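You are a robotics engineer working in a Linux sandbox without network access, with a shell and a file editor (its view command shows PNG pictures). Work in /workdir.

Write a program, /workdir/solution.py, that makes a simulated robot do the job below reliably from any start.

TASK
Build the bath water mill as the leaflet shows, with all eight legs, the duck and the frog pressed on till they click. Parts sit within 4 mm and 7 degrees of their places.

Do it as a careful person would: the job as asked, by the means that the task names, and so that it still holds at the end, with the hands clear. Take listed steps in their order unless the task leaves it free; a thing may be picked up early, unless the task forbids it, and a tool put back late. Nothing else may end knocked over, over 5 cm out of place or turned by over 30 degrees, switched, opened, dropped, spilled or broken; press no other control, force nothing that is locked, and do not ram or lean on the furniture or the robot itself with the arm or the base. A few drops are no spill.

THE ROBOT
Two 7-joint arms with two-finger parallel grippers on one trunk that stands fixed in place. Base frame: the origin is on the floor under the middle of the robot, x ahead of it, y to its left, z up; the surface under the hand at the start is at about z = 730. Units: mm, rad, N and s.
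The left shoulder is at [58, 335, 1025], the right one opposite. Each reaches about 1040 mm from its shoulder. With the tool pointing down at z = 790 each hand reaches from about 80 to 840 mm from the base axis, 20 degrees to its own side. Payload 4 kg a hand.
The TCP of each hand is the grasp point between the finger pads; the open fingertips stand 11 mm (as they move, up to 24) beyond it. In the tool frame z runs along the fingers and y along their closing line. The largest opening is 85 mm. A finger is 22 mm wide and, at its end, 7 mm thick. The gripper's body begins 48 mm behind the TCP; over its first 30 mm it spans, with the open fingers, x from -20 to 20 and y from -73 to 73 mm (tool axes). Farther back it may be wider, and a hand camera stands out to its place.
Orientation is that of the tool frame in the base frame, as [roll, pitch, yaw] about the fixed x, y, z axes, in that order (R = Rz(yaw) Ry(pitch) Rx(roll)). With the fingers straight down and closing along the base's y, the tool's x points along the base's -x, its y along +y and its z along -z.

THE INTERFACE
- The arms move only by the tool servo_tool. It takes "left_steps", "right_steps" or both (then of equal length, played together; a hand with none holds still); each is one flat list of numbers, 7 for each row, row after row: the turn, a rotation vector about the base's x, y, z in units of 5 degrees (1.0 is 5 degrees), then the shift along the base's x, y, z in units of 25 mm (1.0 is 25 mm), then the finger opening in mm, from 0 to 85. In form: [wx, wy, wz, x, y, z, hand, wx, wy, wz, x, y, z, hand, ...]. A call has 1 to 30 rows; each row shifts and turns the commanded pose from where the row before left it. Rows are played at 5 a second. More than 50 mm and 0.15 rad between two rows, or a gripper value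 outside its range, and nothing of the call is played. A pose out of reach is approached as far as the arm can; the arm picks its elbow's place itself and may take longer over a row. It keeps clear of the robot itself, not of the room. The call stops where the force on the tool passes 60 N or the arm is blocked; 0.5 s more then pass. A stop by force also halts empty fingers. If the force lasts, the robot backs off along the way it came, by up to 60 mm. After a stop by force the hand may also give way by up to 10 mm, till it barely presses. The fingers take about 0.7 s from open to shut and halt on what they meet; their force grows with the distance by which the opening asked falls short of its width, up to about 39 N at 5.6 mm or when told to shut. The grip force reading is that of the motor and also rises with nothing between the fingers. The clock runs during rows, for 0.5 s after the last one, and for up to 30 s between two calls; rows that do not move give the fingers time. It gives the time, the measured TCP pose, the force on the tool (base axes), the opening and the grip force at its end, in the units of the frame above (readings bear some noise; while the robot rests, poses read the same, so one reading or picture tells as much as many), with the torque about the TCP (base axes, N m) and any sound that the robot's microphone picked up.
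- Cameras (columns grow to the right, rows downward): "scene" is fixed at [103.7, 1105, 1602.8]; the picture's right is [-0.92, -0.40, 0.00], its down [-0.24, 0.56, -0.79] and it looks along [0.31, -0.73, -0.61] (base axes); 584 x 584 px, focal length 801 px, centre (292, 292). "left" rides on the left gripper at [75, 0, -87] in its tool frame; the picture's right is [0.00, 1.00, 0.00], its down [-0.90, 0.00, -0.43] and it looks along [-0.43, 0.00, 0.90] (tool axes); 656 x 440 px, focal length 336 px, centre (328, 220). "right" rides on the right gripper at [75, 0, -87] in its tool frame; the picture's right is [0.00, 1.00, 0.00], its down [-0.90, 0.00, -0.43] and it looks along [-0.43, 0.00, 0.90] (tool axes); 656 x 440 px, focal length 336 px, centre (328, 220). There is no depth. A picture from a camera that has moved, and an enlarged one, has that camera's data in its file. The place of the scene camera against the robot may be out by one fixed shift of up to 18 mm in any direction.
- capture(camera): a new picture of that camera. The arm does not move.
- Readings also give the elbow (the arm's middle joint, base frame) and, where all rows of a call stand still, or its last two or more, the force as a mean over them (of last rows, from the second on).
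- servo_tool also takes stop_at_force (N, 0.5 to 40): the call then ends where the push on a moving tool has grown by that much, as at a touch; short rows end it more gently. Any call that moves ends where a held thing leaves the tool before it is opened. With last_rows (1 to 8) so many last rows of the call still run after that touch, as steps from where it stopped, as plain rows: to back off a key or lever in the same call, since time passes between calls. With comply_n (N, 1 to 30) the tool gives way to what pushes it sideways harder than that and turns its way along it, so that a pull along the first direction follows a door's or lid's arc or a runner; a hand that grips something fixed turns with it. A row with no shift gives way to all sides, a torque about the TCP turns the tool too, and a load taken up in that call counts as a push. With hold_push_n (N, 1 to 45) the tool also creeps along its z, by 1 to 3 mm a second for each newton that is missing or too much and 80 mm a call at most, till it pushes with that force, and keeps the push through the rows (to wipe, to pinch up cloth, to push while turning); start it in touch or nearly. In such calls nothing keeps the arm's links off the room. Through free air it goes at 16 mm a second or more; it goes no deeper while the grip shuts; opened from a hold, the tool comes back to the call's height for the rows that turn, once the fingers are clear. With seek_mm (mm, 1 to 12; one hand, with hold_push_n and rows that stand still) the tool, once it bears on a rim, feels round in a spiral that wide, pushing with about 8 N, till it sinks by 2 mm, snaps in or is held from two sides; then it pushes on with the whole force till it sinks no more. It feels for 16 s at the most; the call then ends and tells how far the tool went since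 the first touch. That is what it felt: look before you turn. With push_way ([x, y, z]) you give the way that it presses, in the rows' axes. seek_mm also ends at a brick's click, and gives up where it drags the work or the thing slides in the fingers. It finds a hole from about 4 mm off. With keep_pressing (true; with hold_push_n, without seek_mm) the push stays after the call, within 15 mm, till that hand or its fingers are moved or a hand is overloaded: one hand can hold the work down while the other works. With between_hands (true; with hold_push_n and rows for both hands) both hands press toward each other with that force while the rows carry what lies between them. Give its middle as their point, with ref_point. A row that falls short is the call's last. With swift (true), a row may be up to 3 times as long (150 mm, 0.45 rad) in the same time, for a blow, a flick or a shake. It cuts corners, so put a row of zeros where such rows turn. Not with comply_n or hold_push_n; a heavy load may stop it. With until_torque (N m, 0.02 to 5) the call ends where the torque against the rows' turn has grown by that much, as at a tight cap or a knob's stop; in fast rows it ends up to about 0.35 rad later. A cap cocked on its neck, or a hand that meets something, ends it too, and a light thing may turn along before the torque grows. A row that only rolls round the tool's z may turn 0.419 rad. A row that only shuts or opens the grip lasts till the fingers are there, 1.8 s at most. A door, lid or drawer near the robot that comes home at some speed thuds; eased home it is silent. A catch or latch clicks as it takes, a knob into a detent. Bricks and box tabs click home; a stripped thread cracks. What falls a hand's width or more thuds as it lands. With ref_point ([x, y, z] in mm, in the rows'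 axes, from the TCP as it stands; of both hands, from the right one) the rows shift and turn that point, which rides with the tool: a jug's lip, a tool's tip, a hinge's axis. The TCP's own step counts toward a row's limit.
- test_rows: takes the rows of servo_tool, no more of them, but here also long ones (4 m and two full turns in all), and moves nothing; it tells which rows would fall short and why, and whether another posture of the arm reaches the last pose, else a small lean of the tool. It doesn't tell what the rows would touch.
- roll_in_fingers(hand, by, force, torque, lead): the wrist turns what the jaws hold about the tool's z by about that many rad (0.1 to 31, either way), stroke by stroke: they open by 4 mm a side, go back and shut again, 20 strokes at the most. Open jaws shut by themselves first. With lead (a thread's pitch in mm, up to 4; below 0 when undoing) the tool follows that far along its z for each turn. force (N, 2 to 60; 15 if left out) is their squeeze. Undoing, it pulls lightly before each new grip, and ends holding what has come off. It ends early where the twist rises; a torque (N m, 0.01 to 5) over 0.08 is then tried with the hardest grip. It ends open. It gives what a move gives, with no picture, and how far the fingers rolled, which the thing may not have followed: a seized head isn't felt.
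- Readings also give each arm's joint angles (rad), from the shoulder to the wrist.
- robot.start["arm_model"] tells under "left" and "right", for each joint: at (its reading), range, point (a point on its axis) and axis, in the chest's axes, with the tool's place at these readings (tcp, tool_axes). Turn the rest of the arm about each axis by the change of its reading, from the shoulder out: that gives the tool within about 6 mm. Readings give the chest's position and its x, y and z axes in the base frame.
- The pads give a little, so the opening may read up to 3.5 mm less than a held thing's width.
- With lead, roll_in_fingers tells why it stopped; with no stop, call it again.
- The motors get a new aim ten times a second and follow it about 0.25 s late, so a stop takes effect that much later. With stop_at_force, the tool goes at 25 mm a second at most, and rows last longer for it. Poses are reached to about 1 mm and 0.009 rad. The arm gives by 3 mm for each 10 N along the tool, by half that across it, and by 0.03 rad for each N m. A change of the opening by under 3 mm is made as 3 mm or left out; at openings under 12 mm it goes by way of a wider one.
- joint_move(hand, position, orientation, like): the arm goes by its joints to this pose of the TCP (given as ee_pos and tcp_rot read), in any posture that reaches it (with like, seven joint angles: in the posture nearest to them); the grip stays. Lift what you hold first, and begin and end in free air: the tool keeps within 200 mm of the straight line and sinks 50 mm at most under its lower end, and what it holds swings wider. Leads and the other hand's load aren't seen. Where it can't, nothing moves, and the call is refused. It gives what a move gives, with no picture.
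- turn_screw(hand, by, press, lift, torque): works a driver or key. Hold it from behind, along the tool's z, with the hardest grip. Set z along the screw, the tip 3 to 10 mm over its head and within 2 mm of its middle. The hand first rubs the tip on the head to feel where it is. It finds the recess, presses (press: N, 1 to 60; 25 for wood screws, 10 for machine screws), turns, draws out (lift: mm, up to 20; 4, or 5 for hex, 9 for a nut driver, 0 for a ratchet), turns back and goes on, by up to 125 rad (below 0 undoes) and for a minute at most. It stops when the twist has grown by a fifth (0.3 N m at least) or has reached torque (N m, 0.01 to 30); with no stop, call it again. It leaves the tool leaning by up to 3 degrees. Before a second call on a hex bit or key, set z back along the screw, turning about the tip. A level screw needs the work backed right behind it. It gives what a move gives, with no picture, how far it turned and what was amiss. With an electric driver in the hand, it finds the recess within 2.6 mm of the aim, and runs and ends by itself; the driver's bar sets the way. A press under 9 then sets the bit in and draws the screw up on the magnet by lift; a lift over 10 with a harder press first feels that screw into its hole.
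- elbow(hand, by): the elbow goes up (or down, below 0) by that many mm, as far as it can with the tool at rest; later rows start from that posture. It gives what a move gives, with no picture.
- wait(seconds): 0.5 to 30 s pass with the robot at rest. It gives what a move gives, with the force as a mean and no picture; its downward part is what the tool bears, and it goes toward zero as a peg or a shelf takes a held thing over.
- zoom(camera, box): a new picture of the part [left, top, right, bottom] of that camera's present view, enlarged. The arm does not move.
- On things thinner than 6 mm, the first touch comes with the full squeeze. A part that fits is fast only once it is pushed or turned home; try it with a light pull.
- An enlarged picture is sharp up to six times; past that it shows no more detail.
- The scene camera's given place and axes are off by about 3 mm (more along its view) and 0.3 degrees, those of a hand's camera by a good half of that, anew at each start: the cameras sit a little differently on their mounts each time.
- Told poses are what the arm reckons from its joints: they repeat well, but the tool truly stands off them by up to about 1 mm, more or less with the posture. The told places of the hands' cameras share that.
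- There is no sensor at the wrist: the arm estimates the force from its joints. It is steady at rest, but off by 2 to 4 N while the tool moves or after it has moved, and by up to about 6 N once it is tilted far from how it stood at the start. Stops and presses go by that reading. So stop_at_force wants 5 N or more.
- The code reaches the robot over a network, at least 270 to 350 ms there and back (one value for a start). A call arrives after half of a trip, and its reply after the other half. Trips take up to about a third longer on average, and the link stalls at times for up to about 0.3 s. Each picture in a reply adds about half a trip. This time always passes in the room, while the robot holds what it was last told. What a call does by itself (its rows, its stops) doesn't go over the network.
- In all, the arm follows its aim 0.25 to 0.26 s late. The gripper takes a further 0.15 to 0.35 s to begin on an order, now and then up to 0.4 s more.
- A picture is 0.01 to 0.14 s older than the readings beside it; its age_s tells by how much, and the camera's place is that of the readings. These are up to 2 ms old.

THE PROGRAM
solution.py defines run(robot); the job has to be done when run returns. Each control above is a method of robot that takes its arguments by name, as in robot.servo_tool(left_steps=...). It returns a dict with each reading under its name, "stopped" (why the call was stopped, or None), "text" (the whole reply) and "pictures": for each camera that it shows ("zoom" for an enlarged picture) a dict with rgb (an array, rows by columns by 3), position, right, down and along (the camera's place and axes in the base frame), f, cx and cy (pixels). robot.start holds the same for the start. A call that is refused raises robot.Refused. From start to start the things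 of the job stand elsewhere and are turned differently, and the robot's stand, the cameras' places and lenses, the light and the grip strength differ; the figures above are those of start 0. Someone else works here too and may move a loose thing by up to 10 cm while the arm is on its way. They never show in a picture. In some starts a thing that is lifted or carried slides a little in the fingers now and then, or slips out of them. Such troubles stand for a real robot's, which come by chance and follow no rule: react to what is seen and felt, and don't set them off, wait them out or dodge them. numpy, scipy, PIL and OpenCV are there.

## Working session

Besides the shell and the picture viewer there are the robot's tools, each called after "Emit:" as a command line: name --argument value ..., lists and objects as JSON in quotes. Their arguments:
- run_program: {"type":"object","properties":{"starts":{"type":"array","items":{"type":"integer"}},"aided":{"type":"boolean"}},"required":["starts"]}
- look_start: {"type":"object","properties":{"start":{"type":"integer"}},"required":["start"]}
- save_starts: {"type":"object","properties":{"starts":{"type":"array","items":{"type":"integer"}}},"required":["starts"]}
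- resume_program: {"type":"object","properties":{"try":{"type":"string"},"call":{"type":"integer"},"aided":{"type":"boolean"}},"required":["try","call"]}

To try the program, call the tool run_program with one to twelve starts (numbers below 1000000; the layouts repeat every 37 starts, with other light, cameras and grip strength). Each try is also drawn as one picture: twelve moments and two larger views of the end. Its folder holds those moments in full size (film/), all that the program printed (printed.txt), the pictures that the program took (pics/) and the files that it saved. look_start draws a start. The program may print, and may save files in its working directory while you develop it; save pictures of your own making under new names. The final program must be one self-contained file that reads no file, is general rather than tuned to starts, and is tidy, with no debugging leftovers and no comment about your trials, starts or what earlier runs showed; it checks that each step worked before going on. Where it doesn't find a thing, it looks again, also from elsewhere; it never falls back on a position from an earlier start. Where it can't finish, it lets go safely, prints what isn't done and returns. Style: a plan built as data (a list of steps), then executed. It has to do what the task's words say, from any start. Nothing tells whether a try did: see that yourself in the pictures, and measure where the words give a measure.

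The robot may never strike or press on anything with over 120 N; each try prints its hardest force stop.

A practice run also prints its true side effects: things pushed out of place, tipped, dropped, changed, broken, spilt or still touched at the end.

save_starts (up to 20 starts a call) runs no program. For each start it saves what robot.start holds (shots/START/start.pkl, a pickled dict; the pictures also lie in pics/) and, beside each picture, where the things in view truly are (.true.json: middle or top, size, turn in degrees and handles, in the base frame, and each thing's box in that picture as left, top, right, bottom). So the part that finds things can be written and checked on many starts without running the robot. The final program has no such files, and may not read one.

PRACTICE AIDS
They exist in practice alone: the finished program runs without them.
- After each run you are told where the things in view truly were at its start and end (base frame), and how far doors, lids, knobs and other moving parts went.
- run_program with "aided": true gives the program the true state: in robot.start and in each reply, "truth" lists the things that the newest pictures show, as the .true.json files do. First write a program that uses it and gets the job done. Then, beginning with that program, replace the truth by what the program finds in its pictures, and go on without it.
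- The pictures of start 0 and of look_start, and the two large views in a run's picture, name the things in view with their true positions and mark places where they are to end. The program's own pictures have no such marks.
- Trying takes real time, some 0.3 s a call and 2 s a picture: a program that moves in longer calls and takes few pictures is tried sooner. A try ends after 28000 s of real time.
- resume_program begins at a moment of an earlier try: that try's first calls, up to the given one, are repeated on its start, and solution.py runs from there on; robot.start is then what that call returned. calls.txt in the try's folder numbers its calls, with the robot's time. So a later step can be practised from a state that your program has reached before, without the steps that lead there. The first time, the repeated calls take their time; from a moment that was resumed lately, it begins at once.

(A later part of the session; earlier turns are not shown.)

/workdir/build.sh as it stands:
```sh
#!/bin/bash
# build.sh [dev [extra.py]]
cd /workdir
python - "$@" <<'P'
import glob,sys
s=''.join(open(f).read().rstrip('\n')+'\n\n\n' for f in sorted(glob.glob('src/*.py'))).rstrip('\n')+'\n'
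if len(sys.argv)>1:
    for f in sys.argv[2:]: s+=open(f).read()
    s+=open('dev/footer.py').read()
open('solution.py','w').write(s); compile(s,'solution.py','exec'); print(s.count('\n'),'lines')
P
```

```bash
cd /workdir && cat src/50_planner.py src/60_bench.py
```

```text
# ---------------------------------------------------------------- choosing grasps

Move = namedtuple('Move', 'cost hand thing grasp width gap rest')
Push = namedtuple('Push', 'cost hand thing start way')
RUN_UP, STROKE = 8, 60
STEEPEST, TIGHTEST, REGRASP = 68, 1.4, 3.0
PICK_GAPS, RELEASE_GAP = (10, 7, 4.5, 2.5), 4


def grasp_costs(hands, relief, poses, twins, grasps, gaps=(RELEASE_GAP,), askew=12):
    """What it costs each hand to hold a part at each pose by each grasp; the best twin and finger gap for that."""
    tools = poses[:, None, None] @ (twins[:, None] @ grasps.pose)
    shape, tools = tools.shape[:3], tools.reshape(-1, 4, 4)
    tilt, roll = angle(tools[:, :3, 2], -EZ), np.abs(90 - angle(tools[:, :3, 1], EZ))
    cost, gap = np.full((len(hands), len(tools)), np.inf), np.zeros(len(tools))
    some = np.flatnonzero((tilt < STEEPEST) & (roll < askew))
    for part in np.array_split(some, len(some) // 3000 + 1):
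        cost[:, part] = [hand.ease(tools[part])[0] + 0.7 * (tilt[part] / 45) ** 2 + roll[part] / 20 for hand in hands]
    widths = np.broadcast_to(grasps.width, shape).ravel()
    for width in np.unique(widths):
        some = np.flatnonzero((widths == width) & np.isfinite(cost).any(0))
        fitting = [min(g, (WIDE - width) / 2) for g in gaps]
        room = np.array([relief.clearance(tools[some], hand_skin(width, g)) for g in fitting])
        best = room.max(0)
        cost[:, some] += np.where(best >= TIGHTEST, 1.5 * (ROOMY / np.maximum(best, TIGHTEST) - 1), np.inf)
        gap[some] = np.array(fitting)[room.argmax(0)]
    cost = cost.reshape(-1, *shape) + grasps.cost / 2
    return cost.min(2), cost.argmin(2), gap.reshape(shape)


def free_spots(relief, table, count):
    """Flat places on the table with much room round them, well away from its edge and from each other."""
    points = grid(np.arange(280, 760, 10), np.arange(-560, 561, 10), [TABLE])
    points[:, 2] = relief.height(points)
    points = points[(beyond(table.planes, points) < -55) & (points[:, 2] < TABLE + 10)]
    room = np.full(len(points), 110.0)
    for radius in range(100, 0, -5):
        step = relief.height(points[:, None] + lathe([(radius, 0)], sides=48)) - points[:, 2:]
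        room[(step.max(1) > (1.5 if radius < 35 else 10)) | ((step.min(1) < -1.5) & (radius < 35))] = radius
    worth, chosen = np.where(room >= 35, room - 0.12 * np.linalg.norm(points[:, :2] - (480, 0), axis=1), -np.inf), []
    while len(chosen) < count and np.isfinite(worth).any():
        chosen.append(points[worth.argmax()])
        worth[np.linalg.norm(points - chosen[-1], axis=1) < 110] = -np.inf
    return chosen


def rest_poses(kind, relief, table):
    """Poses in which a part can be left at free spots."""
    poses, axis = [], HANDLING[kind].axis
    for spot, rest in itertools.product(free_spots(relief, table, 6), HANDLING[kind].rests):
        alike = len(kind.twins) > 2 and abs(rest @ axis)[2] > 0.99
        for rot in turn(EZ, np.arange(0, 1 if alike else 360, 30)) @ rest:
            poses.append(pose(spot - np.r_[(rot @ kind.shape.middle)[:2], (kind.shape.corners @ rot[2]).min()], rot))
    poses = np.reshape(poses, (-1, 4, 4))
    body = Skin(kind.shape.skin, np.full(len(kind.shape.skin), 2))
    return poses[relief.clearance(shifted(poses, 5 * EZ), body) > 4]


class Options:
    """The ways to move one loose part: straight to a seat, or to a rest from which it can get there."""

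    def __init__(self, hands, relief, thing):
        self.hands, self.thing, self.kind = hands, thing, thing.kind
        self.grasps, self.level = HANDLING[thing.kind].grasps, levelling(thing.kind, thing.pose)
        self.picks, self.twins, self.gaps = self.costs(relief, (thing.pose @ self.level)[None], PICK_GAPS)

    def costs(self, relief, poses, gaps=(RELEASE_GAP,)):
        askew = 28 if HANDLING[self.kind].axis is None else 12
        return grasp_costs(self.hands, relief, poses, self.kind.twins, self.grasps, gaps, askew)

    def seating(self, relief, seat):
        return np.where(self.grasps.firm, self.costs(relief, (seat @ self.level)[None])[0], np.inf)

    def best(self, onward, rests=(None,)):
        """The cheapest move, given what it costs to go on with each hand, destination and grasp; or None."""
        total = self.picks + onward
        if not np.isfinite(total).any():
            return None
        hand, place, grasp = np.unravel_index(total.argmin(), total.shape)
        twin = self.twins[hand, 0, grasp]
        return Move(total.min(), self.hands[hand], self.thing, self.level @ self.kind.twins[twin] @ self.grasps.pose[grasp],
                    self.grasps.width[grasp], self.gaps[0, twin, grasp], rests[place])

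    def direct(self, relief, seat):
        return self.best(self.seating(relief, seat))

    def by_rest(self, relief, table, seat=None):
        """A move to a rest; with a seat, to one from which at most three more moves lead there."""
        if not np.isfinite(self.picks).any():
            return None
        rests = rest_poses(self.kind, relief, table)
        holding = self.costs(relief, rests)[0]
        togo = np.where(rests[:, 2, 2] > 0.99, 0.0, 1.0)
        if seat is not None:
            togo = (holding + self.seating(relief, seat)).min((0, 2))
            for _ in range(2):
                onward = (holding + togo[:, None]).min(1, keepdims=True, initial=np.inf)
                togo = np.minimum(togo, (holding + onward).min((0, 2)) + 2 * REGRASP)
        return self.best(holding + togo[:, None] + REGRASP, rests @ inverse(self.level))


def best_push(hands, relief, without, table, thing):
    """The best push with the shut fingertips that brings a part into the open, or None; without lacks the part."""
    ways, middle, fingers = turn(EZ, np.arange(0, 360, 15)) @ EX, thing.middle, hand_skin(0)
    own, strokes = apply(thing.pose, thing.shape.skin), np.linspace(0, STROKE, 6)[1:, None, None] * ways
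    core = Skin(0.6 * (own - middle) + middle, np.ones(len(own)))
    around = lathe([(thing.shape.reach * k + 20, 0) for k in (0.3, 0.8, 1.3)])
    crowding = np.minimum(without.height((middle + strokes[-1])[:, None] + around) - TABLE, 50).mean(1)
    free = np.min([without.clearance(pose(by), core) for by in strokes], 0) > 0
    free &= beyond(table.planes, middle + strokes[-1]) < -70
    azimuth, tilt, spin = grid(np.arange(0, 360, 30), (0, 20, 40, 55), np.arange(0, 360, 90)).T
    rots = turn(EZ, azimuth) @ turn(EY, tilt) @ turn(EZ, spin) @ DOWN
    tools = pose(middle - tip(0) * rots[:, :, 2], rots)
    tools = shifted(tools, np.outer(own[:, 2].min() + 6 - apply(tools, fingers.points)[..., 2].min(1), EZ))
    found = []
    for k in np.flatnonzero(free):
        starts = shifted(tools, -(np.max((middle - own) @ ways[k]) + RUN_UP + 9) * ways[k])
        room = np.min([relief.clearance(starts, fingers)]
                      + [without.clearance(shifted(starts, by), fingers) for by in strokes[:, k]], 0)
        cost = np.where(room >= TIGHTEST, ROOMY / np.maximum(room, TIGHTEST), np.inf) + crowding[k] / 3 + (tilt / 45) ** 2
        for hand in hands:
            total = cost + hand.ease(starts)[0] + hand.ease(shifted(starts, STROKE * ways[k]))[0]
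            found.append(Push(total.min(), hand, thing, starts[total.argmin()], ways[k]))
    return min((push for push in found if np.isfinite(push.cost)), key=lambda push: push.cost, default=None)
# ---------------------------------------------------------------- the table as the robot knows it

CONTENTS = [LEAFLET, BASE, LEG_BOARD, WHEEL_BOARD, DECK, ORANGE_WHEEL, PINK_WHEEL, BEAM, BEAM, HOPPER, HOPPER, DUCK,
            *[RED_LEG] * 4, *[GREEN_LEG] * 4, FROG]
SURVEY_HEIGHT, HOVERS = 995, np.array([25, 50, 80, 110, 140, 180, 230])


class Bench:
    """Keeps track of all things, looks at them, and moves the hands through free air."""

    def __init__(self, robot):
        readings = dict(robot.start)
        self.hands = [Hand(robot, side, readings) for side in ('left', 'right')]
        self.hands[0].other, self.hands[1].other = self.hands[1], self.hands[0]
        self.things = [Thing(kind) for kind in CONTENTS]
        self.base, self.table, self.surveys = self.things[CONTENTS.index(BASE)], None, 0

    def known(self, *without):
        return [t for t in self.things if t.pose is not None and t not in without]

    def loose(self):
        return [t for t in self.known() if t.kind in HANDLING and t.step is None]

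    def built(self):
        return [self.base] + [t for t in self.things if t.step is not None]

    def relief(self, *without):
        return Relief(self.known(*without, *(hand.held for hand in self.hands)))

    def put_mill(self, where):
        change = where @ inverse(self.base.pose)
        for thing in self.built():
            thing.pose = change @ thing.pose
        self.base.pose = where

    # -- moving

    def hovers(self, hand, relief, tool, like):
        """Free ways out from a tool pose, up or up and back: (length, pose, the posture there nearest to like)."""
        found = [(0, tool, like)]
        for way, extra in ((EZ, 0), (unit(EZ - 1.5 * tool[:3, 2] * (1, 1, 0)), 20)):
            tools = shifted(tool, np.outer(HOVERS, way))
            postures, room, _ = hand.chain.postures(tools)
            nearest = (np.abs(postures - like).sum(-1) + 99 * (room < 0.05)).argmin(1)
            free = np.minimum.accumulate(relief.clearance(shifted(tool, np.outer(np.arange(0, 231, 5), way)), hand.body))
            found += [(mm + extra, tools[i], postures[i, k]) for i, (mm, k) in enumerate(zip(HOVERS, nearest))
                      if room[i, k] > 0.05 and np.abs(postures[i, k] - like).max() < 1.2
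                      and (not extra or (way[2] < 0.98 and free[mm // 5] >= free[0]))]
        return found

    def route(self, hand, relief, tool, posture, goal):
        """The lowest way up, across by the joints and down to a pose: (pose to rise to, postures across), or None."""
        postures, room, _ = hand.chain.postures(goal[None])
        swivel, body = hand.ease(goal[None], 0)[1][0], hand.body
        ends = self.hovers(hand, relief, goal, postures[0, swivel]) if room[0, swivel] > 0.05 else []
        pairs = itertools.product(self.hovers(hand, relief, tool, posture), ends)
        for (_, above, start), (_, _, end) in sorted(pairs, key=lambda pair: pair[0][0] + pair[1][0]):
            path = np.linspace(start, end, int(np.abs(end - start).max() / 0.05) + 2)
            tools, elbows, _ = hand.chain.forward(path)
            bones = hand.chain.bones(tools, elbows)
            if (separation(bones, hand.other.bones).min() > ARMS_APART - 20 and bones[:, 6:, 0].min() > 130
                    and relief.clearance(shifted(tools, -15 * EZ), body).min() > 4):
                return above, path
        return None

    def routes(self, hand, goal):
        """One route to a pose, or else two by way of a place high up."""
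        relief, here = self.relief(), (hand.tool, hand.read('joint angles'))
        direct = self.route(hand, relief, *here, goal)
        if direct:
            return [direct]
        places = grid((480, 380), (0, -130, 130), [1060]) + goal[1, 3] * EY
        for via in [*pose(places, goal[:3, :3]), pose((430, 280 * hand.sign, 1080), DOWN)]:
            first = self.route(hand, relief, *here, via)
            second = first and self.route(hand, relief, hand.chain.forward(first[1][-1])[0], first[1][-1], goal)
            if second:
                return [first, second]
        raise Mishap(f'no free way for the {hand.side} hand')

    def travel(self, hand, goal, guard=None):
        """Takes a hand to a pose, from above."""
        try:
            for above, path in self.routes(hand, goal):
                if apart(hand.tool, above)[0] > 5:
                    hand.glide(above)
                for piece in np.array_split(path[1:], int(np.abs(path[-1] - path[0])[:6].max() / 0.9) + 1):
                    hand.swing(piece)
        except Mishap:
            hand.shunned.append(goal)
            raise
        hand.go(goal, guard=guard)

    def choose_posts(self):
        """Each hand's post is off to its side, from where its camera sees the mill."""
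        for hand in self.hands:
            tools = viewpoints(self.base.middle + 70 * EZ, (480, 560, 640), (52, 60), hand.sign * np.arange(85, 126, 10), (0,))
            outward = hand.sign * tools[:, 1, 3]
            hand.other.post, kept = None, hand.other.post
            cost, swivel = hand.ease(tools, 0)
            hand.other.post = kept
            cost += np.abs(outward - 430) / 60 + 9 * (self.relief().clearance(shifted(tools, -60 * EZ), hand_skin(WIDE)) < 4)
            k = cost.argmin()
            hand.post, hand.bias = tools[k], None
            hand.post_bones = hand.chain.bones(tools[k], hand.chain.postures(tools[k:k + 1])[2][0, swivel[k]])

    def park(self, hand):
        if max(apart(hand.tool, hand.post)) > 8:
            self.travel(hand, hand.post)
        if hand.held is None:
            hand.fingers(WIDE)

    # -- looking

    def overview(self):
        """Pictures from a lattice of places high over the table, a little elsewhere each time."""
        free = [hand for hand in self.hands if hand.held is None]
        dx, dy = [(0, 0), (-50, 70), (40, -60)][self.surveys % 3]
        columns = (450, 150) if len(free) == 2 else (400, 140, -80)
        places = [(x, y) for k, x in enumerate((310, 460, 610)) for y in (columns if k % 2 == 0 else columns[::-1])]
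        views = []
        for hand in self.hands:
            if self.surveys:
                self.park(hand)
            else:
                hand.go(pose((450, 450 * hand.sign, SURVEY_HEIGHT + 20), DOWN), 45)
        for hand in free:
            pictures = []
            for x, y in places:
                goal = pose((x + dx, (y + dy) * hand.sign, SURVEY_HEIGHT), DOWN)
                if self.surveys and not pictures:
                    self.travel(hand, goal)
                hand.glide(goal, 45)
                pictures.append(hand.picture())
            if self.surveys:
                self.park(hand)
            else:
                hand.gain = wood_gain(pictures)
                hand.glide(pose((450, 450 * hand.sign, SURVEY_HEIGHT + 20), DOWN), 45)
            views += map(hand.view_of, pictures)
        self.surveys += 1
        return views

    def take_stock(self, views):
        """Finds again what was known, and searches for the rest."""
        votes = Votes(views, 92 + max([t.middle[2] - TABLE for t in self.built()[1:]], default=0))
        self.table = self.table or votes.table()
        votes.keep_over(self.table)
        held = [hand.held for hand in self.hands]
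        for thing in self.things:
            if thing.step is None and thing not in held:
                self.locate(thing, views, votes)
            if thing.pose is not None:
                votes.strike_out(thing)
        for thing in self.loose():
            if thing not in held:
                thing.pose = refine(thing.kind, thing.pose, views, self.known(thing), COARSE[2:]).pose

    def locate(self, thing, views, votes):
        kind, found = thing.kind, None
        others = self.known(thing) if thing is not self.base else self.known(*self.built())
        if thing.pose is not None:
            found = refine(kind, thing.pose, views, self.known(thing))
            if found.count < 30 or (kind not in HANDLING and thing is not self.base):
                return
        if found is None or found.share < 0.7 * kind.sure:
            again = search(kind, votes, views, others)
            found = again if found is None or found.share < kind.sure / 2 or (again and again.share > found.share) else found
        if thing is self.base and thing.pose is not None:
            if found:
                self.put_mill(front_forward(found.pose, views))
        else:
            thing.pose = found and (front_forward(found.pose, views) if thing is self.base else found.pose)

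    def survey(self):
        """Looks over the whole table, again from elsewhere while something is missing."""
        for _ in range(3):
            self.take_stock(self.overview())
            if self.base.pose is None:
                self.surveys = 0
                continue
            self.choose_posts()
            if all(t.pose is not None for t in self.things if t.kind in HANDLING):
                return

    def inspect(self, thing, hand=None):
        """Looks closely at a loose thing and its neighbours from two sides."""
        middle, views = thing.middle, []
        hand = hand or self.hands[int(middle[1] < 0)]
        tools = viewpoints(middle, thing.shape.reach + np.array([190, 280]), (26, 38))
        sights = (tools @ MOUNT)[:, :3, 3] - middle
        rays = middle + unit(sights)[:, None] * np.arange(20, 200, 6)[:, None]
        cost = 4 * (self.relief(thing).height(rays) > rays[..., 2]).any(1) + np.linalg.norm(sights, axis=1) / 40
        for _ in range(2):
            k = self.face(hand, tools, cost)
            views.append(hand.view(middle, thing.shape.reach + 35))
            cost += np.interp(angle(sights, sights[k]), (0, 44, 45), (12, 3, 0))
        near = sorted((t for t in self.loose() if np.linalg.norm(t.middle - middle) < thing.shape.reach + 35),
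                      key=lambda t: t is thing)
        for each in near:
            found = refine(each.kind, each.pose, views, self.known(each))
            if found.share > 0.6 * each.kind.sure and found.count > 40:
                each.pose = found.pose
            elif each is thing:
                thing.pose = None
                raise Mishap(f'the {thing.kind.name} is not where it was')

    def watch(self, hand):
        """The mill as this hand's camera and that of the other, at its post, see it; both views are brought into
        line. While the hand is empty it has the better view, and sets the other camera's bias."""
        mill, observer = self.built(), hand.other
        middle = self.base.middle + (max(t.middle[2] for t in mill) - TABLE + 25) / 2 * EZ
        views = [hand.view(), observer.view(middle, 145)]
        views[1].shift(0 if observer.bias is None else observer.bias)
        rigid = [t for t in mill if t.step is None or t.step.clicks]
        shape, others = joined([(t.shape, inverse(self.base.pose) @ t.pose) for t in rigid]), self.known(*rigid)
        start = shifted(self.base.pose, (TABLE - self.base.pose[2, 3]) * EZ)
        found = fit(shape, start, views[1:], others, FLAT)
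        if hand.held is None:
            found = fit(shape, found.pose, views, others, FLAT, COARSE[1:], slack=(0.5, 3 if observer.bias is None else 1))
        else:
            found = fit(shape, found.pose, views, others, FLAT, FINE, slack=(0.7, 0.4), depth=0.004)
        if found.share < 0.45:
            raise Lost('the mill is not where it was')
        views[1].shift(found.drifts[0] - found.drifts[1])
        for view, doubt in zip(views, found.doubts):
            view.doubt = doubt + 0.15 ** 2 * np.eye(3)
        if hand.held is None:
            observer.bias = (0 if observer.bias is None else observer.bias) + found.drifts[0] - found.drifts[1]
        self.put_mill(shifted(found.pose, found.drifts[0]))
        return views

    def face(self, hand, tools, extra=0):
        """Goes to the handiest of some viewpoints; tells which."""
        cost, swivel = hand.ease(tools, 0)
        cost += np.where(self.relief().clearance(shifted(tools, -25 * EZ), hand_skin(WIDE)) > 4, extra, np.inf)
        postures = hand.chain.postures(tools)[0][np.arange(len(tools)), swivel]
        k = np.argmin(cost + 0.6 * np.abs(postures - hand.read('joint angles')).max(1))
        self.park(hand.other)
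        self.travel(hand, tools[k])
        return k

    def look_at_mill(self, hand):
        self.face(hand, viewpoints(self.base.middle + 30 * EZ, (290, 350), (15, 30)))
        return self.watch(hand)
```

```bash
cd /workdir && cat dev/footer.py dev/rec.py dev/world.py dev/lg.sh dev/show.py dev/ed.py dev/lib.py; ls; ls runs 2>/dev/null | tail -30
```

```text
# ================= DEV ONLY
import contextlib,sys,time,pickle,traceback,os
np.set_printoptions(suppress=True,precision=1,linewidth=200)
_S={'n':0,'pic':0,'t':0,'truth':[],'rec':[],'call':0}
def _log(*a): print(f"[{_S['t']:.0f} c{_S['call']}]",*a,flush=True)
_call=Hand.call
def _c(self,control,**k):
    _S['call']+=1
    try: r=getattr(self.robot,control)
    except Exception: raise
    class W:
        Refused=self.robot.Refused
    rob=self.robot; box={}
    def f(**kk):
        try: box['r']=r(**kk)
        except rob.Refused as e: _log('REFUSED',self.side,control,str(e)[:80],self.read('joint angles').round(2).tolist(),np.round(kk.get('like',[]),2).tolist(),self.tool[:3,3],np.round(kk.get('position',[]))); _S['call']-=0; raise
        return box['r']
    w=W(); setattr(w,control,f); self.robot=w
    try: return _call(self,control,**k)
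    finally:
        self.robot=rob; r=box.get('r')
        if r:
            _S['t']=r.get('time',_S['t'])
            if r.get('truth'):
                _S['truth']=r['truth']
                for t in r['truth']:
                    for nm in('frog','duck','base'):
                        if nm in t['name']: _S[nm]=(_S['call'],t)
            for p in r['pictures'].values(): _S['pic']+=1; p['idx']=_S['call']
            extra=[l for l in r['text'].split('\n') if not l.startswith(('left_','right_','chest','time'))]
            if control not in('capture','zoom') and (r['stopped'] or 'seek_mm' in k or any('heard' in l or 'reach' in l or 'short' in l for l in extra)):
                _log('   !',self.side,control,str(r['stopped'])[:70],' / '.join(l for l in extra if not l.startswith(('stopped','left joints','right joints')))[:120],self.tool[:3,3],self.read('ft_force'))
Hand.call=_c
_vo=Hand.view_of
def _v(self,p):
    v=_vo(self,p); v.idx=p.get('idx'); v.gain=self.gain; v.hs=[(round(float(2*abs(s[0].corners[:,1]).min())),t) for s,t in p['hands']]; return v
Hand.view_of=_v
_fit=fit
def _true(shape,where):
    c=point(where,shape.middle); T=[t for t in _S['truth'] if np.linalg.norm(t['centre']-c)<25]
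    if not T: return ''
    t=min(T,key=lambda t:np.linalg.norm(t['centre']-c)); return f"true[{t['name'][-8:]}] d={c-t['centre']} tilt={t.get('tilt')} yaw={t.get('yaw')}"
def _save(tag,shape,start,f,views,others):
    ims=[]
    for v,d in zip(views,list(f.drifts)+[np.zeros(3)]*3):
        im=np.clip(v.rgb,0,255).astype('u1').copy()
        for u in v.pixels(outline(shape,shifted(f.pose,d),v,v.covers(others))[0]): cv2.circle(im,(int(u[0]*16),int(u[1]*16)),14,(255,0,255),-1,cv2.LINE_AA,4)
        ims.append(im)
    if ims: cv2.imwrite(f"f{_S['call']:04d}_{tag}{len(_S['rec'])%10}.jpg",np.hstack(ims)[...,::-1],[1,85])
    _S['rec'].append(dict(call=_S['call'],tag=tag,kind=next((k.name for k in CONTENTS if k.shape is shape),None),start=start,pose=f.pose,views=[(v.idx,v.camera,v.gain,v.hs) for v in views],others=[(t.kind.name,t.pose) for t in others],table=_S.get('table')))
def fit(shape,start,views,others=(),*a,**k):
    f=_fit(shape,start,views,others,*a,**k); who=sys._getframe(1).f_code.co_name
    if who=='watch' and len(views)==1: return f
    if who=='measure' and a[1][0]==14:
        if f.share<=_S['sh']+.1: return f
        who='measureSLID'
    _S['sh']=f.share
    if who in('measure','measureSLID','watch','check','confirm'):
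        _log(f'   {who} {f.share:.2f}/{f.count} mv={point(f.pose,shape.middle)-point(start,shape.middle)} rot={np.degrees(log_rot(f.pose[:3,:3]@start[:3,:3].T))}',np.array(f.drifts).ravel() if who=='watch' else _true(shape,f.pose))
        _save(who,shape,start,f,views,others)
    return f
_refine=refine
def refine(kind,where,views,others,*a,**k):
    f=_refine(kind,where,views,others,*a,**k); who=sys._getframe(1).f_code.co_name
    if who=='inspect' or (who=='confirm' and f.share>_S['sh']+.1):
        _log(f'   {who}-refine {kind.name} {f.share:.2f}/{f.count} mv={point(f.pose,kind.shape.middle)-point(where,kind.shape.middle)} turn={apart(where@kind.twins,f.pose)[1].min():.0f} z={f.pose[:3,2].round(2).tolist()}',_true(kind.shape,f.pose))
        _save(who+kind.name[:3],kind.shape,where,f._replace(drifts=[]),views,others)
    return f
def _wrap(cls,name,say):
    f=getattr(cls,name)
    def g(self,*a,**k):
        r=f(self,*a,**k); m=say(self,r,*a,**k)
        if m: _log(m)
        return r
    setattr(cls,name,g)
_pu=Job.pick_up
def _p(s,m):
    _log(f"MOVE {s.to_do()[0].kind.name}: {m.hand.side} {m.thing.kind.name} at {m.thing.middle} z{m.thing.pose[2,2]:.1f} cost {m.cost:.1f} w{m.width} gap {m.gap} tilt {angle((m.thing.pose@m.grasp)[:3,2],-EZ):.0f} lean {angle(m.grasp[:3,2],-EZ):.0f} rest {None if m.rest is None else (m.rest[:3,3].round().tolist(),float(round(m.rest[2,2],1)))}")
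    _S['table']=s.table.corners; return _pu(s,m)
Job.pick_up=_p
_wrap(Hand,'fingers',lambda s,r,o:o==0 and f"   shut {s.read('grip_width')} F {s.read('ft_force')}")
_wrap(Hand,'press',lambda s,r,n,**k:f"   press {n} {k} clicked={s.held.clicked} at {s.tool[:3,3]} F {s.read('ft_force')}")
def _chk(s,r,h,t,st):
    p=[x for x in _S['rec'] if x['call']==_S['call'] and x['tag']=='check'][0]['pose']
    return f"{'DONE' if t.step else 'DOUBT'} {t.kind.name} local {(inverse(s.base.pose)@p)[:3,3]} err {np.array(apart(nearest_twin(t.kind,s.seat(st),p),p))} todo {len(s.to_do())} cpu {time.process_time():.0f} real {time.time()-_S['t0']:.0f}"
_wrap(Job,'check',_chk)
_wrap(Job,'tidy_mill',lambda s,m,st: (st not in s.to_do()) and f'BOOKED {st.kind.name}')
_pf=Job.push_free
def _q(s,k):
    _log('MOVE push',k.name); _pf(s,k); _log('   pushed',[t.middle for t in s.loose() if t.kind is k])
Job.push_free=_q
_wrap(Bench,'routes',lambda s,r,h,g: len(r)>1 and '   via')
_wrap(Bench,'take_stock',lambda s,r,v:'STOCK '+' '.join(f"{t.kind.name[:3]}:{'NONE' if t.pose is None else t.middle.round().astype(int).tolist()}" for t in s.things))
_lg=Job.let_go
def _l(self,hand):
    _log('   let go at',hand.tool[:3,3],'F',hand.read('ft_force'),'part',(inverse(self.base.pose)@hand.held.pose)[:3,3]); return _lg(self,hand)
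Job.let_go=_l
_wd=Job.withdraw
def _w(s):
    if not s.to_do() and _S['truth']:
        c0=_S['call']; out=[]
        for kind in (DUCK,FROG):
            t=next(t for t in s.things if t.kind is kind)
            h=s.hands[int(t.middle[1]<0)]
            tools=np.concatenate([viewpoints(t.middle+s.base.pose[:3,:3]@o,(170,220),(0,20,40,60),np.arange(0,360,45),np.arange(0,360,90)) for o in ([(0,-70,0),(-60,-60,0),(0,-110,0),(-90,-90,0),(-110,0,0)] if kind is FROG else [(0,0,60),(0,60,40),(0,-60,40),(0,100,0),(0,-100,0)])])
            def inview(P,m):
                L=apply(inverse(tools@MOUNT),P); return ((L[...,2]>10)&(np.abs(L[...,0])<m*.976*L[...,2])&(np.abs(L[...,1])<m*.655*L[...,2]))
            n=sum(inview(apply(x.pose,x.shape.skin[::7]),1.05).any(1)*1 for x in s.built() if x is not t)
            sight=unit((tools@MOUNT)[:,:3,3]-t.middle); rays=t.middle+sight[:,None]*np.arange(25,150,6)[:,None]
            extra=np.maximum(n-11,0)*2.+99*~inview(t.middle[None],.8)[:,0]+20*(s.relief(t).height(rays)>rays[...,2]).any(1)
            for k in range(3):
                if _S.get(kind.name,(0,))[0]>c0: break
                with contextlib.suppress(Mishap):
                    j=s.face(h,tools,extra); h.view(); extra=extra+9*(apart(tools,tools[j])[1]<30); _log('truthlook',n[j],extra[j],len(_S['truth']))
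            if _S.get(kind.name,(0,))[0]>c0:
                tr=_S[kind.name][1]; out.append(f"{kind.name} yaw err {(tr['yaw']-_S['base'][1]['yaw']+180)%360-180} z {tr['centre'][2]}")
        _log('TRUTH',' '.join(out))
    _wd(s)
Job.withdraw=_w
_run=run
def run(robot):
    _S['t0']=time.time()
    with open('log.txt','w') as f, contextlib.redirect_stdout(f):
        try: _run(robot)
        except Exception: traceback.print_exc(file=f)
        _log('END real',round(time.time()-_S['t0']))
    pickle.dump(_S['rec'],open('rec.pkl','wb'))
    L=open('log.txt').read().split('\n')
    print(sum('DONE' in l for l in L),'done;',' '.join(l for l in L if l.startswith(('Step','Stopped','Trace','The mill')))[:300],*[l.split('TRUTH')[1] for l in L if 'TRUTH' in l],L[-2])
from lib import *
KN={k.name:k for k in CONTENTS}
class Rec:
    def __init__(s,run):
        s.d=glob.glob(f'/workdir/runs/{run}*')[0]; s.r=pickle.load(open(s.d+'/rec.pkl','rb'))
        s.calls=[l.split() for l in open(s.d+'/calls.txt') if l[0].isdigit()]
        pc=[int(c[0]) for c in s.calls if c[3] in('capture','zoom')]
        fs=sorted((f for f in glob.glob(s.d+'/pics/*.png') if not f.split('/')[-1].startswith('000_')),key=lambda f:int(f.split('/')[-1].split('_')[0]))
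        s.files=dict(zip(pc,fs))
    def views(s,r):
        out=[]
        for i,c,g,hs in r['views']:
            v=View(load(s.files[i]),c,g); v.hands=[x for w,t in hs for x in silhouettes([a for a,_ in gripper(w)],t,v)]; out.append(v)
        return out
    def others(s,r): return [Thing(KN[n],T) for n,T in r['others']]
    def get(s,call,tag=''): return [r for r in s.r if r['call']==call and r['tag'].startswith(tag)]
import os
from rec import *
class FR:
    Refused=ValueError
    def __init__(s,n): s.start=pickle.load(open(f'/workdir/shots/{n}/start.pkl','rb'))
def job_at(run,call,tag=''):
    R=Rec(run); n=int(R.d.split('start')[1]); r=R.get(call,tag)[-1]; b=Job(FR(n),PLAN)
    for name,T in r['others']+[(r['kind'],r['pose'])]:
        t=next(t for t in b.things if t.kind.name==name and t.pose is None); t.pose=T
    b.me=t
    for st in PLAN:
        for t in b.loose():
            if t.kind is st.kind and apart(b.seat(st),t.pose)[0]<4: t.step=st; break
    f=f'/workdir/tmp/world{n}.pkl'
    b.table=solid(WOOD,pickle.load(open(f,'rb'))[1] if os.path.exists(f) else r['table']); b.choose_posts()
    for h in b.hands: place(h,h.post)
    return b
def place(h,T):
    c,s=h.ease(T[None],0); q,_,e=h.chain.postures(T[None]); s=s[0]
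    h.readings.update({f'{h.side}_ee_pos':T[:3,3],f'{h.side}_tcp_rot':Rotation.from_matrix(T[:3,:3]).as_euler('xyz'),f'{h.side}_joint angles':q[0,s],f'{h.side}_elbow':e[0,s]})
#!/bin/bash
# lg.sh run from to  (call numbers) [grep -v pattern]
f=$(ls -d /workdir/runs/$1*)/log.txt
awk -v a=$2 -v b=$3 '{ if (match($0,/ c[0-9]+\]/)) c=substr($0,RSTART+2,RLENGTH-3)+0; if (c>=a && c<=b) print }' $f | grep -Ev "${4:-^$}" | sed -E 's/^\[[0-9]+ c([0-9]+)\] */\1 /; s/true\[[^]]*\] //; s/\[ +/[/g; s/ +/ /g; s/\. / /g; s/\.\]/]/g; s/stopped in row ([0-9]+) \([a-z]+ hand\): the force on the tool changed by[^[]*/touch row \1 /' | cut -c1-${W:-170}
import sys,glob,cv2,numpy as np
d=sys.argv[1]; d=glob.glob(f'/workdir/runs/{d}*')[0]
fs=[f for a in sys.argv[2:] for f in sorted(glob.glob(f'{d}/f{int(a.split(":")[0]):04d}_{a.split(":")[1] if ":" in a else ""}*.jpg'))]
ims=[]
for f in fs:
    im=cv2.imread(f)
    for i in range(0,im.shape[1],656):
        p=im[:,i:i+656].copy(); cv2.putText(p,f.split('/')[-1][1:-4],(5,20),0,.6,(255,255,255),2); ims.append(p)
c=3 if len(ims) not in(1,2,4) else 2; c=min(c,len(ims))
while len(ims)%c: ims.append(ims[0]*0)
S=np.vstack([np.hstack(ims[i:i+c]) for i in range(0,len(ims),c)])
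if c==3: S=cv2.resize(S,None,fx=.8,fy=.8,interpolation=cv2.INTER_AREA)
cv2.imwrite('/workdir/tmp/a.png',S)
def sub(f,a,b,n=None):
    f='/workdir/'+f; s=open(f).read(); assert a in s,(f,a); open(f,'w').write(s.replace(a,b) if n is None else s.replace(a,b,n))
def cut(f,a,b,new=''):
    f='/workdir/'+f; s=open(f).read(); i=s.index(a); j=s.index(b,i+1); open(f,'w').write(s[:i]+new+s[j:])
import sys,time; sys.path.insert(0,'/workdir/dev')
from util import *
for f in sorted(glob.glob('/workdir/src/*.py')): exec(compile(open(f).read(),f,'exec'))
np.set_printoptions(suppress=True,precision=2,linewidth=180)
PAL=np.array([(90,90,90),(90,60,40),(190,160,110),(255,0,0),(255,130,220),(255,130,0),(255,255,0),(0,220,0),(0,200,200),(0,0,255),(255,255,255),(0,0,0),(60,0,90)],'u1')
def mkview(p,gain,mount,w=85):
    tool=camera_of(p)@inverse(MOUNT); v=View(p,tool@mount,gain); return v
def survey_views(s):
    d=glob.glob(f'/workdir/runs/0[01][0-9]_start{s}/truth.json')[-1][:-10]; out=[]
    for h in('left','right'):
        fs=sorted(glob.glob(d+f'pics/*_{h}.png')); p0=load(fs[0]); g,m=wood_gain([load(f) for f in fs]),camera_mount(p0)
        out+=[mkview(load(f),g,m) for f in fs]
    tr={}
    for t in json.load(open(d+'truth.json')):
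        for x in t: tr[(x['name'],*x['centre'])]=x
    return out,list(tr.values())
def draw(v,items,lab=False,others=()):
    im=(PAL[v.label[1:-1,1:-1]] if lab else np.clip(v.rgb,0,255).astype('u1')).copy()
    for sh,T in items:
        l,n,c=outline(sh,T,v,v.covers(others))
        for u in v.pixels(l): cv2.circle(im,(int(u[0]*16),int(u[1]*16)),12,(255,0,255),-1,cv2.LINE_AA,4)
    return im
def tile(ims,cols,out='/workdir/tmp/a.png',w=None):
    if w: ims=[cv2.resize(i,(w,int(i.shape[0]*w/i.shape[1])),interpolation=cv2.INTER_AREA) for i in ims]
    H=max(i.shape[0] for i in ims);W=max(i.shape[1] for i in ims); S=np.zeros((H*((len(ims)+cols-1)//cols),W*cols,3),'u1')
    for k,i in enumerate(ims): S[k//cols*H:k//cols*H+i.shape[0],k%cols*W:k%cols*W+i.shape[1]]=i
    Image.fromarray(S).save(out)
def rpy(T): return Rotation.from_matrix(T[:3,:3]).as_euler('xyz',degrees=True).round(1)
build.sh
dev
old
ortho.py
pics
runs
sheet.py
shots
solution.py
src
start0
stats.py
tmp
013_start2
013_start4
013_start5
013_start6
013_start7
013_start8
013_start9
015_start10
015_start11
015_start12
015_start13
015_start14
015_start15
015_start16
015_start17
015_start18
016_start0
016_start1
016_start14
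016_start19
016_start20
016_start21
016_start22
016_start23
016_start24
016_start25
016_start26
016_start3
017_start14
018_start14
```

```bash
cd /workdir && ./build.sh && cp -r src old/src_ctx5 && grep -c REFUSED runs/01[356]*/log.txt; grep -h REFUSED runs/01[356]*/log.txt | cut -c1-260 | head -30; cat runs/018_start14/printed.txt | head -40
```

```text
1842 lines
runs/013_start0/log.txt:1
runs/013_start2/log.txt:3
runs/013_start4/log.txt:2
runs/013_start5/log.txt:1
runs/013_start6/log.txt:0
runs/013_start7/log.txt:0
runs/013_start8/log.txt:2
runs/013_start9/log.txt:1
runs/015_start10/log.txt:0
runs/015_start11/log.txt:2
runs/015_start12/log.txt:1
runs/015_start13/log.txt:0
runs/015_start14/log.txt:2
runs/015_start15/log.txt:0
runs/015_start16/log.txt:0
runs/015_start17/log.txt:0
runs/015_start18/log.txt:2
runs/016_start0/log.txt:0
runs/016_start1/log.txt:1
runs/016_start14/log.txt:45
runs/016_start19/log.txt:0
runs/016_start20/log.txt:0
runs/016_start21/log.txt:0
runs/016_start22/log.txt:0
runs/016_start23/log.txt:0
runs/016_start24/log.txt:0
runs/016_start25/log.txt:1
runs/016_start26/log.txt:1
runs/016_start3/log.txt:0
[742 c411] REFUSED right joint_move it found no way there; nothing moved [1.2, 1.39, -0.48, 0.64, 1.54, 0.7, -1.42] [0.57, 1.02, -0.61, 0.9, 1.15, 1.2, 1.71] [413.1 514.3 806.1] [686.  91. 928.]
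[222 c109] REFUSED left joint_move it found no way there; nothing moved [-1.1, 0.42, -1.06, 2.43, 2.67, 0.0, 1.16] [-0.94, 0.83, -1.18, 2.03, 0.85, 0.58, 2.08] [441.8 304.7 901.1] [505. 302. 862.]
[230 c115] REFUSED left joint_move it found no way there; nothing moved [-0.33, 0.48, -0.2, 2.05, 2.54, -0.48, 0.29] [-0.64, 0.98, -0.88, 1.63, 0.15, 0.75, 1.99] [505.  302.1 862.2] [567. 229. 837.]
[237 c121] REFUSED left joint_move it found no way there; nothing moved [-0.16, 0.76, -0.02, 1.66, 2.39, -0.92, -0.43] [-0.35, 1.12, -0.59, 1.23, -0.55, 0.92, 1.9] [566.6 228.5 837.1] [680. 121. 856.]
[1492 c798] REFUSED left joint_move it found no way there; nothing moved [0.72, 1.17, -0.55, 0.63, 0.96, 1.23, 1.93] [0.28, 0.93, -0.67, 0.88, 0.49, 1.27, 0.02] [ 651.5 -180.   875.6] [639. -28. 948.]
[1588 c850] REFUSED left joint_move it found no way there; nothing moved [0.82, 1.16, -0.83, 1.13, 1.36, 0.83, -1.09] [0.79, 1.23, -0.56, 0.96, 1.58, 1.18, 1.26] [ 416.5 -358.2  818.1] [ 650. -185.  830.]
[826 c466] REFUSED left joint_move it found no way there; nothing moved [-1.09, 0.68, -0.35, 2.21, -0.9, 0.52, -0.62] [-0.28, 0.94, -0.66, 1.47, -0.5, 1.05, 1.99] [406.1 444.1 808.4] [522.  46. 923.]
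[865 c473] REFUSED left joint_move it found no way there; nothing moved [-0.1, 0.35, -0.03, 2.29, 2.15, -0.29, 1.58] [-0.2, 0.74, -0.86, 1.83, 1.46, 0.81, 0.32] [459.8 282.3 861.5] [629. 204. 888.]
[886 c490] REFUSED left joint_move it found no way there; nothing moved [1.0, 0.75, 1.02, 1.87, 2.09, -0.43, -0.74] [0.43, 0.92, -0.67, 1.38, 1.84, 1.3, -2.03] [629.3 204.  886.6] [ 727.   15. 1003.]
[2069 c1021] REFUSED right joint_move it found no way there; nothing moved [-0.62, 0.61, -0.38, 2.31, -1.04, 0.44, -0.62] [-0.05, 0.95, -0.66, 1.85, -0.48, 0.68, 2.16] [ 408.9 -271.9  818.9] [343.  25. 823.]
[505 c302] REFUSED right joint_move it found no way there; nothing moved [0.08, 0.93, -0.57, 1.03, 0.47, 1.29, -2.14] [0.47, 0.95, -0.63, 0.88, 0.78, 1.22, 2.25] [ 646.3 -136.7  889. ] [647.  79. 938.]
[1068 c633] REFUSED right joint_move it found no way there; nothing moved [-0.03, 0.87, -0.65, 1.43, 0.61, 1.3, 0.15] [0.32, 0.85, -0.65, 0.85, 0.25, 1.41, -2.12] [ 524.6 -220.3  844.6] [ 561.   68. 1004.]
[1484 c818] REFUSED right joint_move it found no way there; nothing moved [-0.24, 1.0, -0.63, 1.0, 0.06, 1.11, -1.83] [0.35, 0.32, -0.73, 1.65, 0.7, 1.1, 1.78] [ 707.7 -178.6  898.1] [ 445.  -20. 1056.]
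[273 c142] REFUSED right joint_move it found no way there; nothing moved [0.59, 1.1, -0.83, 1.37, 1.44, 0.54, -0.92] [0.74, 0.88, -0.71, 1.91, 2.0, 1.14, 0.77] [454.  306.5 815.3] [448. 162. 882.]
[357 c190] REFUSED left joint_move it found no way there; nothing moved [-1.35, 0.69, -0.9, 2.22, 1.94, 0.09, -1.11] [-0.76, 0.78, -1.08, 2.13, 1.56, 0.8, -0.38] [489.7 521.4 861.2] [531. 384. 845.]
[132 c55] REFUSED right joint_move it found no way there; nothing moved [0.89, 0.98, -0.58, 1.46, 1.47, 0.74, -1.62] [0.78, 1.1, -0.6, 1.22, 1.61, 1.34, 1.04] [400.  287.4 817.2] [599. 135. 874.]
[305 c160] REFUSED left joint_move it found no way there; nothing moved [-0.7, 0.66, 0.05, 2.05, -1.11, 0.7, -0.7] [-0.38, 1.21, -0.56, 1.21, -0.49, 1.36, 2.2] [479.4 477.8 812.1] [555. 140. 853.]
[1287 c730] REFUSED right joint_move it found no way there; nothing moved [0.09, 0.96, -0.57, 0.76, 0.46, 1.47, 0.57] [0.78, 1.01, -0.56, 0.33, 0.69, 1.67, 2.3] [ 690.2 -148.5  943.3] [ 566.  173. 1041.]
[386 c203] REFUSED left joint_move it found no way there; nothing moved [-1.14, 0.47, -0.57, 2.19, 2.0, -0.19, -1.25] [-0.71, 0.71, -0.99, 2.08, 1.31, 0.74, -0.19] [488.9 521.3 891.2] [512. 380. 842.]
[386 c204] REFUSED left joint_move it found no way there; nothing moved [-1.14, 0.47, -0.57, 2.19, 2.0, -0.19, -1.25] [-1.1, 0.74, -1.13, 2.15, 1.37, 0.56, -0.39] [488.9 521.3 891.2] [502. 441. 858.]
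[386 c205] REFUSED left joint_move it found no way there; nothing moved [-1.14, 0.47, -0.57, 2.19, 2.0, -0.19, -1.25] [-1.3, 0.75, -1.2, 2.18, 1.39, 0.46, -0.5] [488.9 521.3 891.2] [493. 471. 873.]
[386 c206] REFUSED left joint_move it found no way there; nothing moved [-1.14, 0.47, -0.57, 2.19, 2.0, -0.19, -1.25] [-1.4, 0.76, -1.23, 2.2, 1.41, 0.42, -0.55] [488.9 521.3 891.2] [488. 486. 883.]
[388 c208] REFUSED left joint_move it found no way there; nothing moved [-0.92, 0.42, -0.44, 2.22, 2.1, -0.17, -1.34] [-1.3, 0.75, -1.2, 2.18, 1.39, 0.46, -0.5] [488.3 486.1 883.3] [493. 471. 873.]
[390 c210] REFUSED left joint_move it found no way there; nothing moved [-0.73, 0.41, -0.29, 2.2, 2.22, -0.19, -1.42] [-1.1, 0.74, -1.13, 2.15, 1.37, 0.56, -0.39] [493.  470.9 873.4] [502. 441. 858.]
[390 c211] REFUSED left joint_move it found no way there; nothing moved [-0.73, 0.41, -0.29, 2.2, 2.22, -0.19, -1.42] [-1.2, 0.74, -1.16, 2.17, 1.38, 0.51, -0.44] [493.  470.9 873.4] [498. 456. 865.]
[392 c213] REFUSED left joint_move it found no way there; nothing moved [-0.56, 0.42, -0.18, 2.19, 2.3, -0.18, -1.47] [-1.1, 0.74, -1.13, 2.15, 1.37, 0.56, -0.39] [497.6 455.7 864. ] [502. 441. 858.]
[393 c215] REFUSED left joint_move it found no way there; nothing moved [-0.35, 0.42, -0.01, 2.17, 2.42, -0.21, -1.56] [-0.71, 0.71, -0.99, 2.08, 1.31, 0.74, -0.19] [501.4 441.3 857.7] [512. 380. 842.]
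[393 c216] REFUSED left joint_move it found no way there; nothing moved [-0.35, 0.42, -0.01, 2.17, 2.42, -0.21, -1.56] [-0.91, 0.73, -1.06, 2.12, 1.34, 0.65, -0.29] [501.4 441.3 857.7] [508. 410. 847.]
[393 c217] REFUSED left joint_move it found no way there; nothing moved [-0.35, 0.42, -0.01, 2.17, 2.42, -0.21, -1.56] [-1.01, 0.73, -1.09, 2.13, 1.35, 0.6, -0.34] [501.4 441.3 857.7] [505. 425. 852.]
[395 c219] REFUSED left joint_move it found no way there; nothing moved [-0.18, 0.43, 0.12, 2.16, 2.5, -0.22, -1.62] [-0.91, 0.73, -1.06, 2.12, 1.34, 0.65, -0.29] [505.8 425.3 852.3] [508. 410. 847.]
0 [-1.55, 1.34, -1.83, 2.22, 1.61, 1.13, -0.68] -> [-1.53, 1.32, -1.75, 2.18, 1.64, 1.06, -0.67] back 1
0 [-1.59, 1.15, -1.67, 2.22, 1.56, 0.87, -0.68] -> [-1.56, 1.14, -1.59, 2.17, 1.58, 0.82, -0.66] back 1
0 [-1.59, 0.95, -1.49, 2.22, 1.51, 0.61, -0.67] -> [-1.56, 0.96, -1.42, 2.18, 1.52, 0.56, -0.64] back 1
0 [-1.54, 0.76, -1.28, 2.22, 1.41, 0.35, -0.61] -> [-1.5, 0.76, -1.19, 2.18, 1.38, 0.3, -0.55] back 1
0 [-1.42, 0.59, -1.01, 2.22, 0.93, 0.11, -0.16] -> None back None
0 [-1.15, 0.45, -0.59, 2.22, -1.2, 0.18, 1.93] -> None back None
0 [-0.69, 0.39, 0.0, 2.22, -1.45, 0.43, 2.13] -> None back None
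0 [-0.24, 0.45, 0.59, 2.22, -1.53, 0.69, 2.17] -> None back None
-60 [-1.54, 1.45, -1.7, 2.27, 1.8, 1.11, -0.73] -> [-1.51, 1.44, -1.64, 2.22, 1.83, 1.05, -0.72] back 1
-60 [-1.54, 1.26, -1.53, 2.27, 1.81, 0.85, -0.8] -> [-1.52, 1.26, -1.47, 2.23, 1.83, 0.81, -0.79] back 1
-60 [-1.52, 1.07, -1.34, 2.27, 1.85, 0.6, -0.9] -> [-1.49, 1.09, -1.3, 2.22, 1.84, 0.58, -0.86] back 1
-60 [-1.44, 0.88, -1.12, 2.27, 1.98, 0.36, -1.09] -> [-1.43, 0.92, -1.1, 2.23, 1.96, 0.36, -1.03] back 1
-60 [-1.29, 0.72, -0.84, 2.27, 2.64, 0.15, -1.8] -> [-1.28, 0.75, -0.82, 2.23, 2.61, 0.14, -1.75] back 1
-60 [-1.04, 0.61, -0.46, 2.27, -2.22, 0.23, 3.0] -> None back None
-60 [-0.69, 0.56, 0.0, 2.27, -1.91, 0.46, 2.64] -> None back None
-60 [-0.35, 0.61, 0.46, 2.27, -1.83, 0.71, 2.5] -> None back None
```

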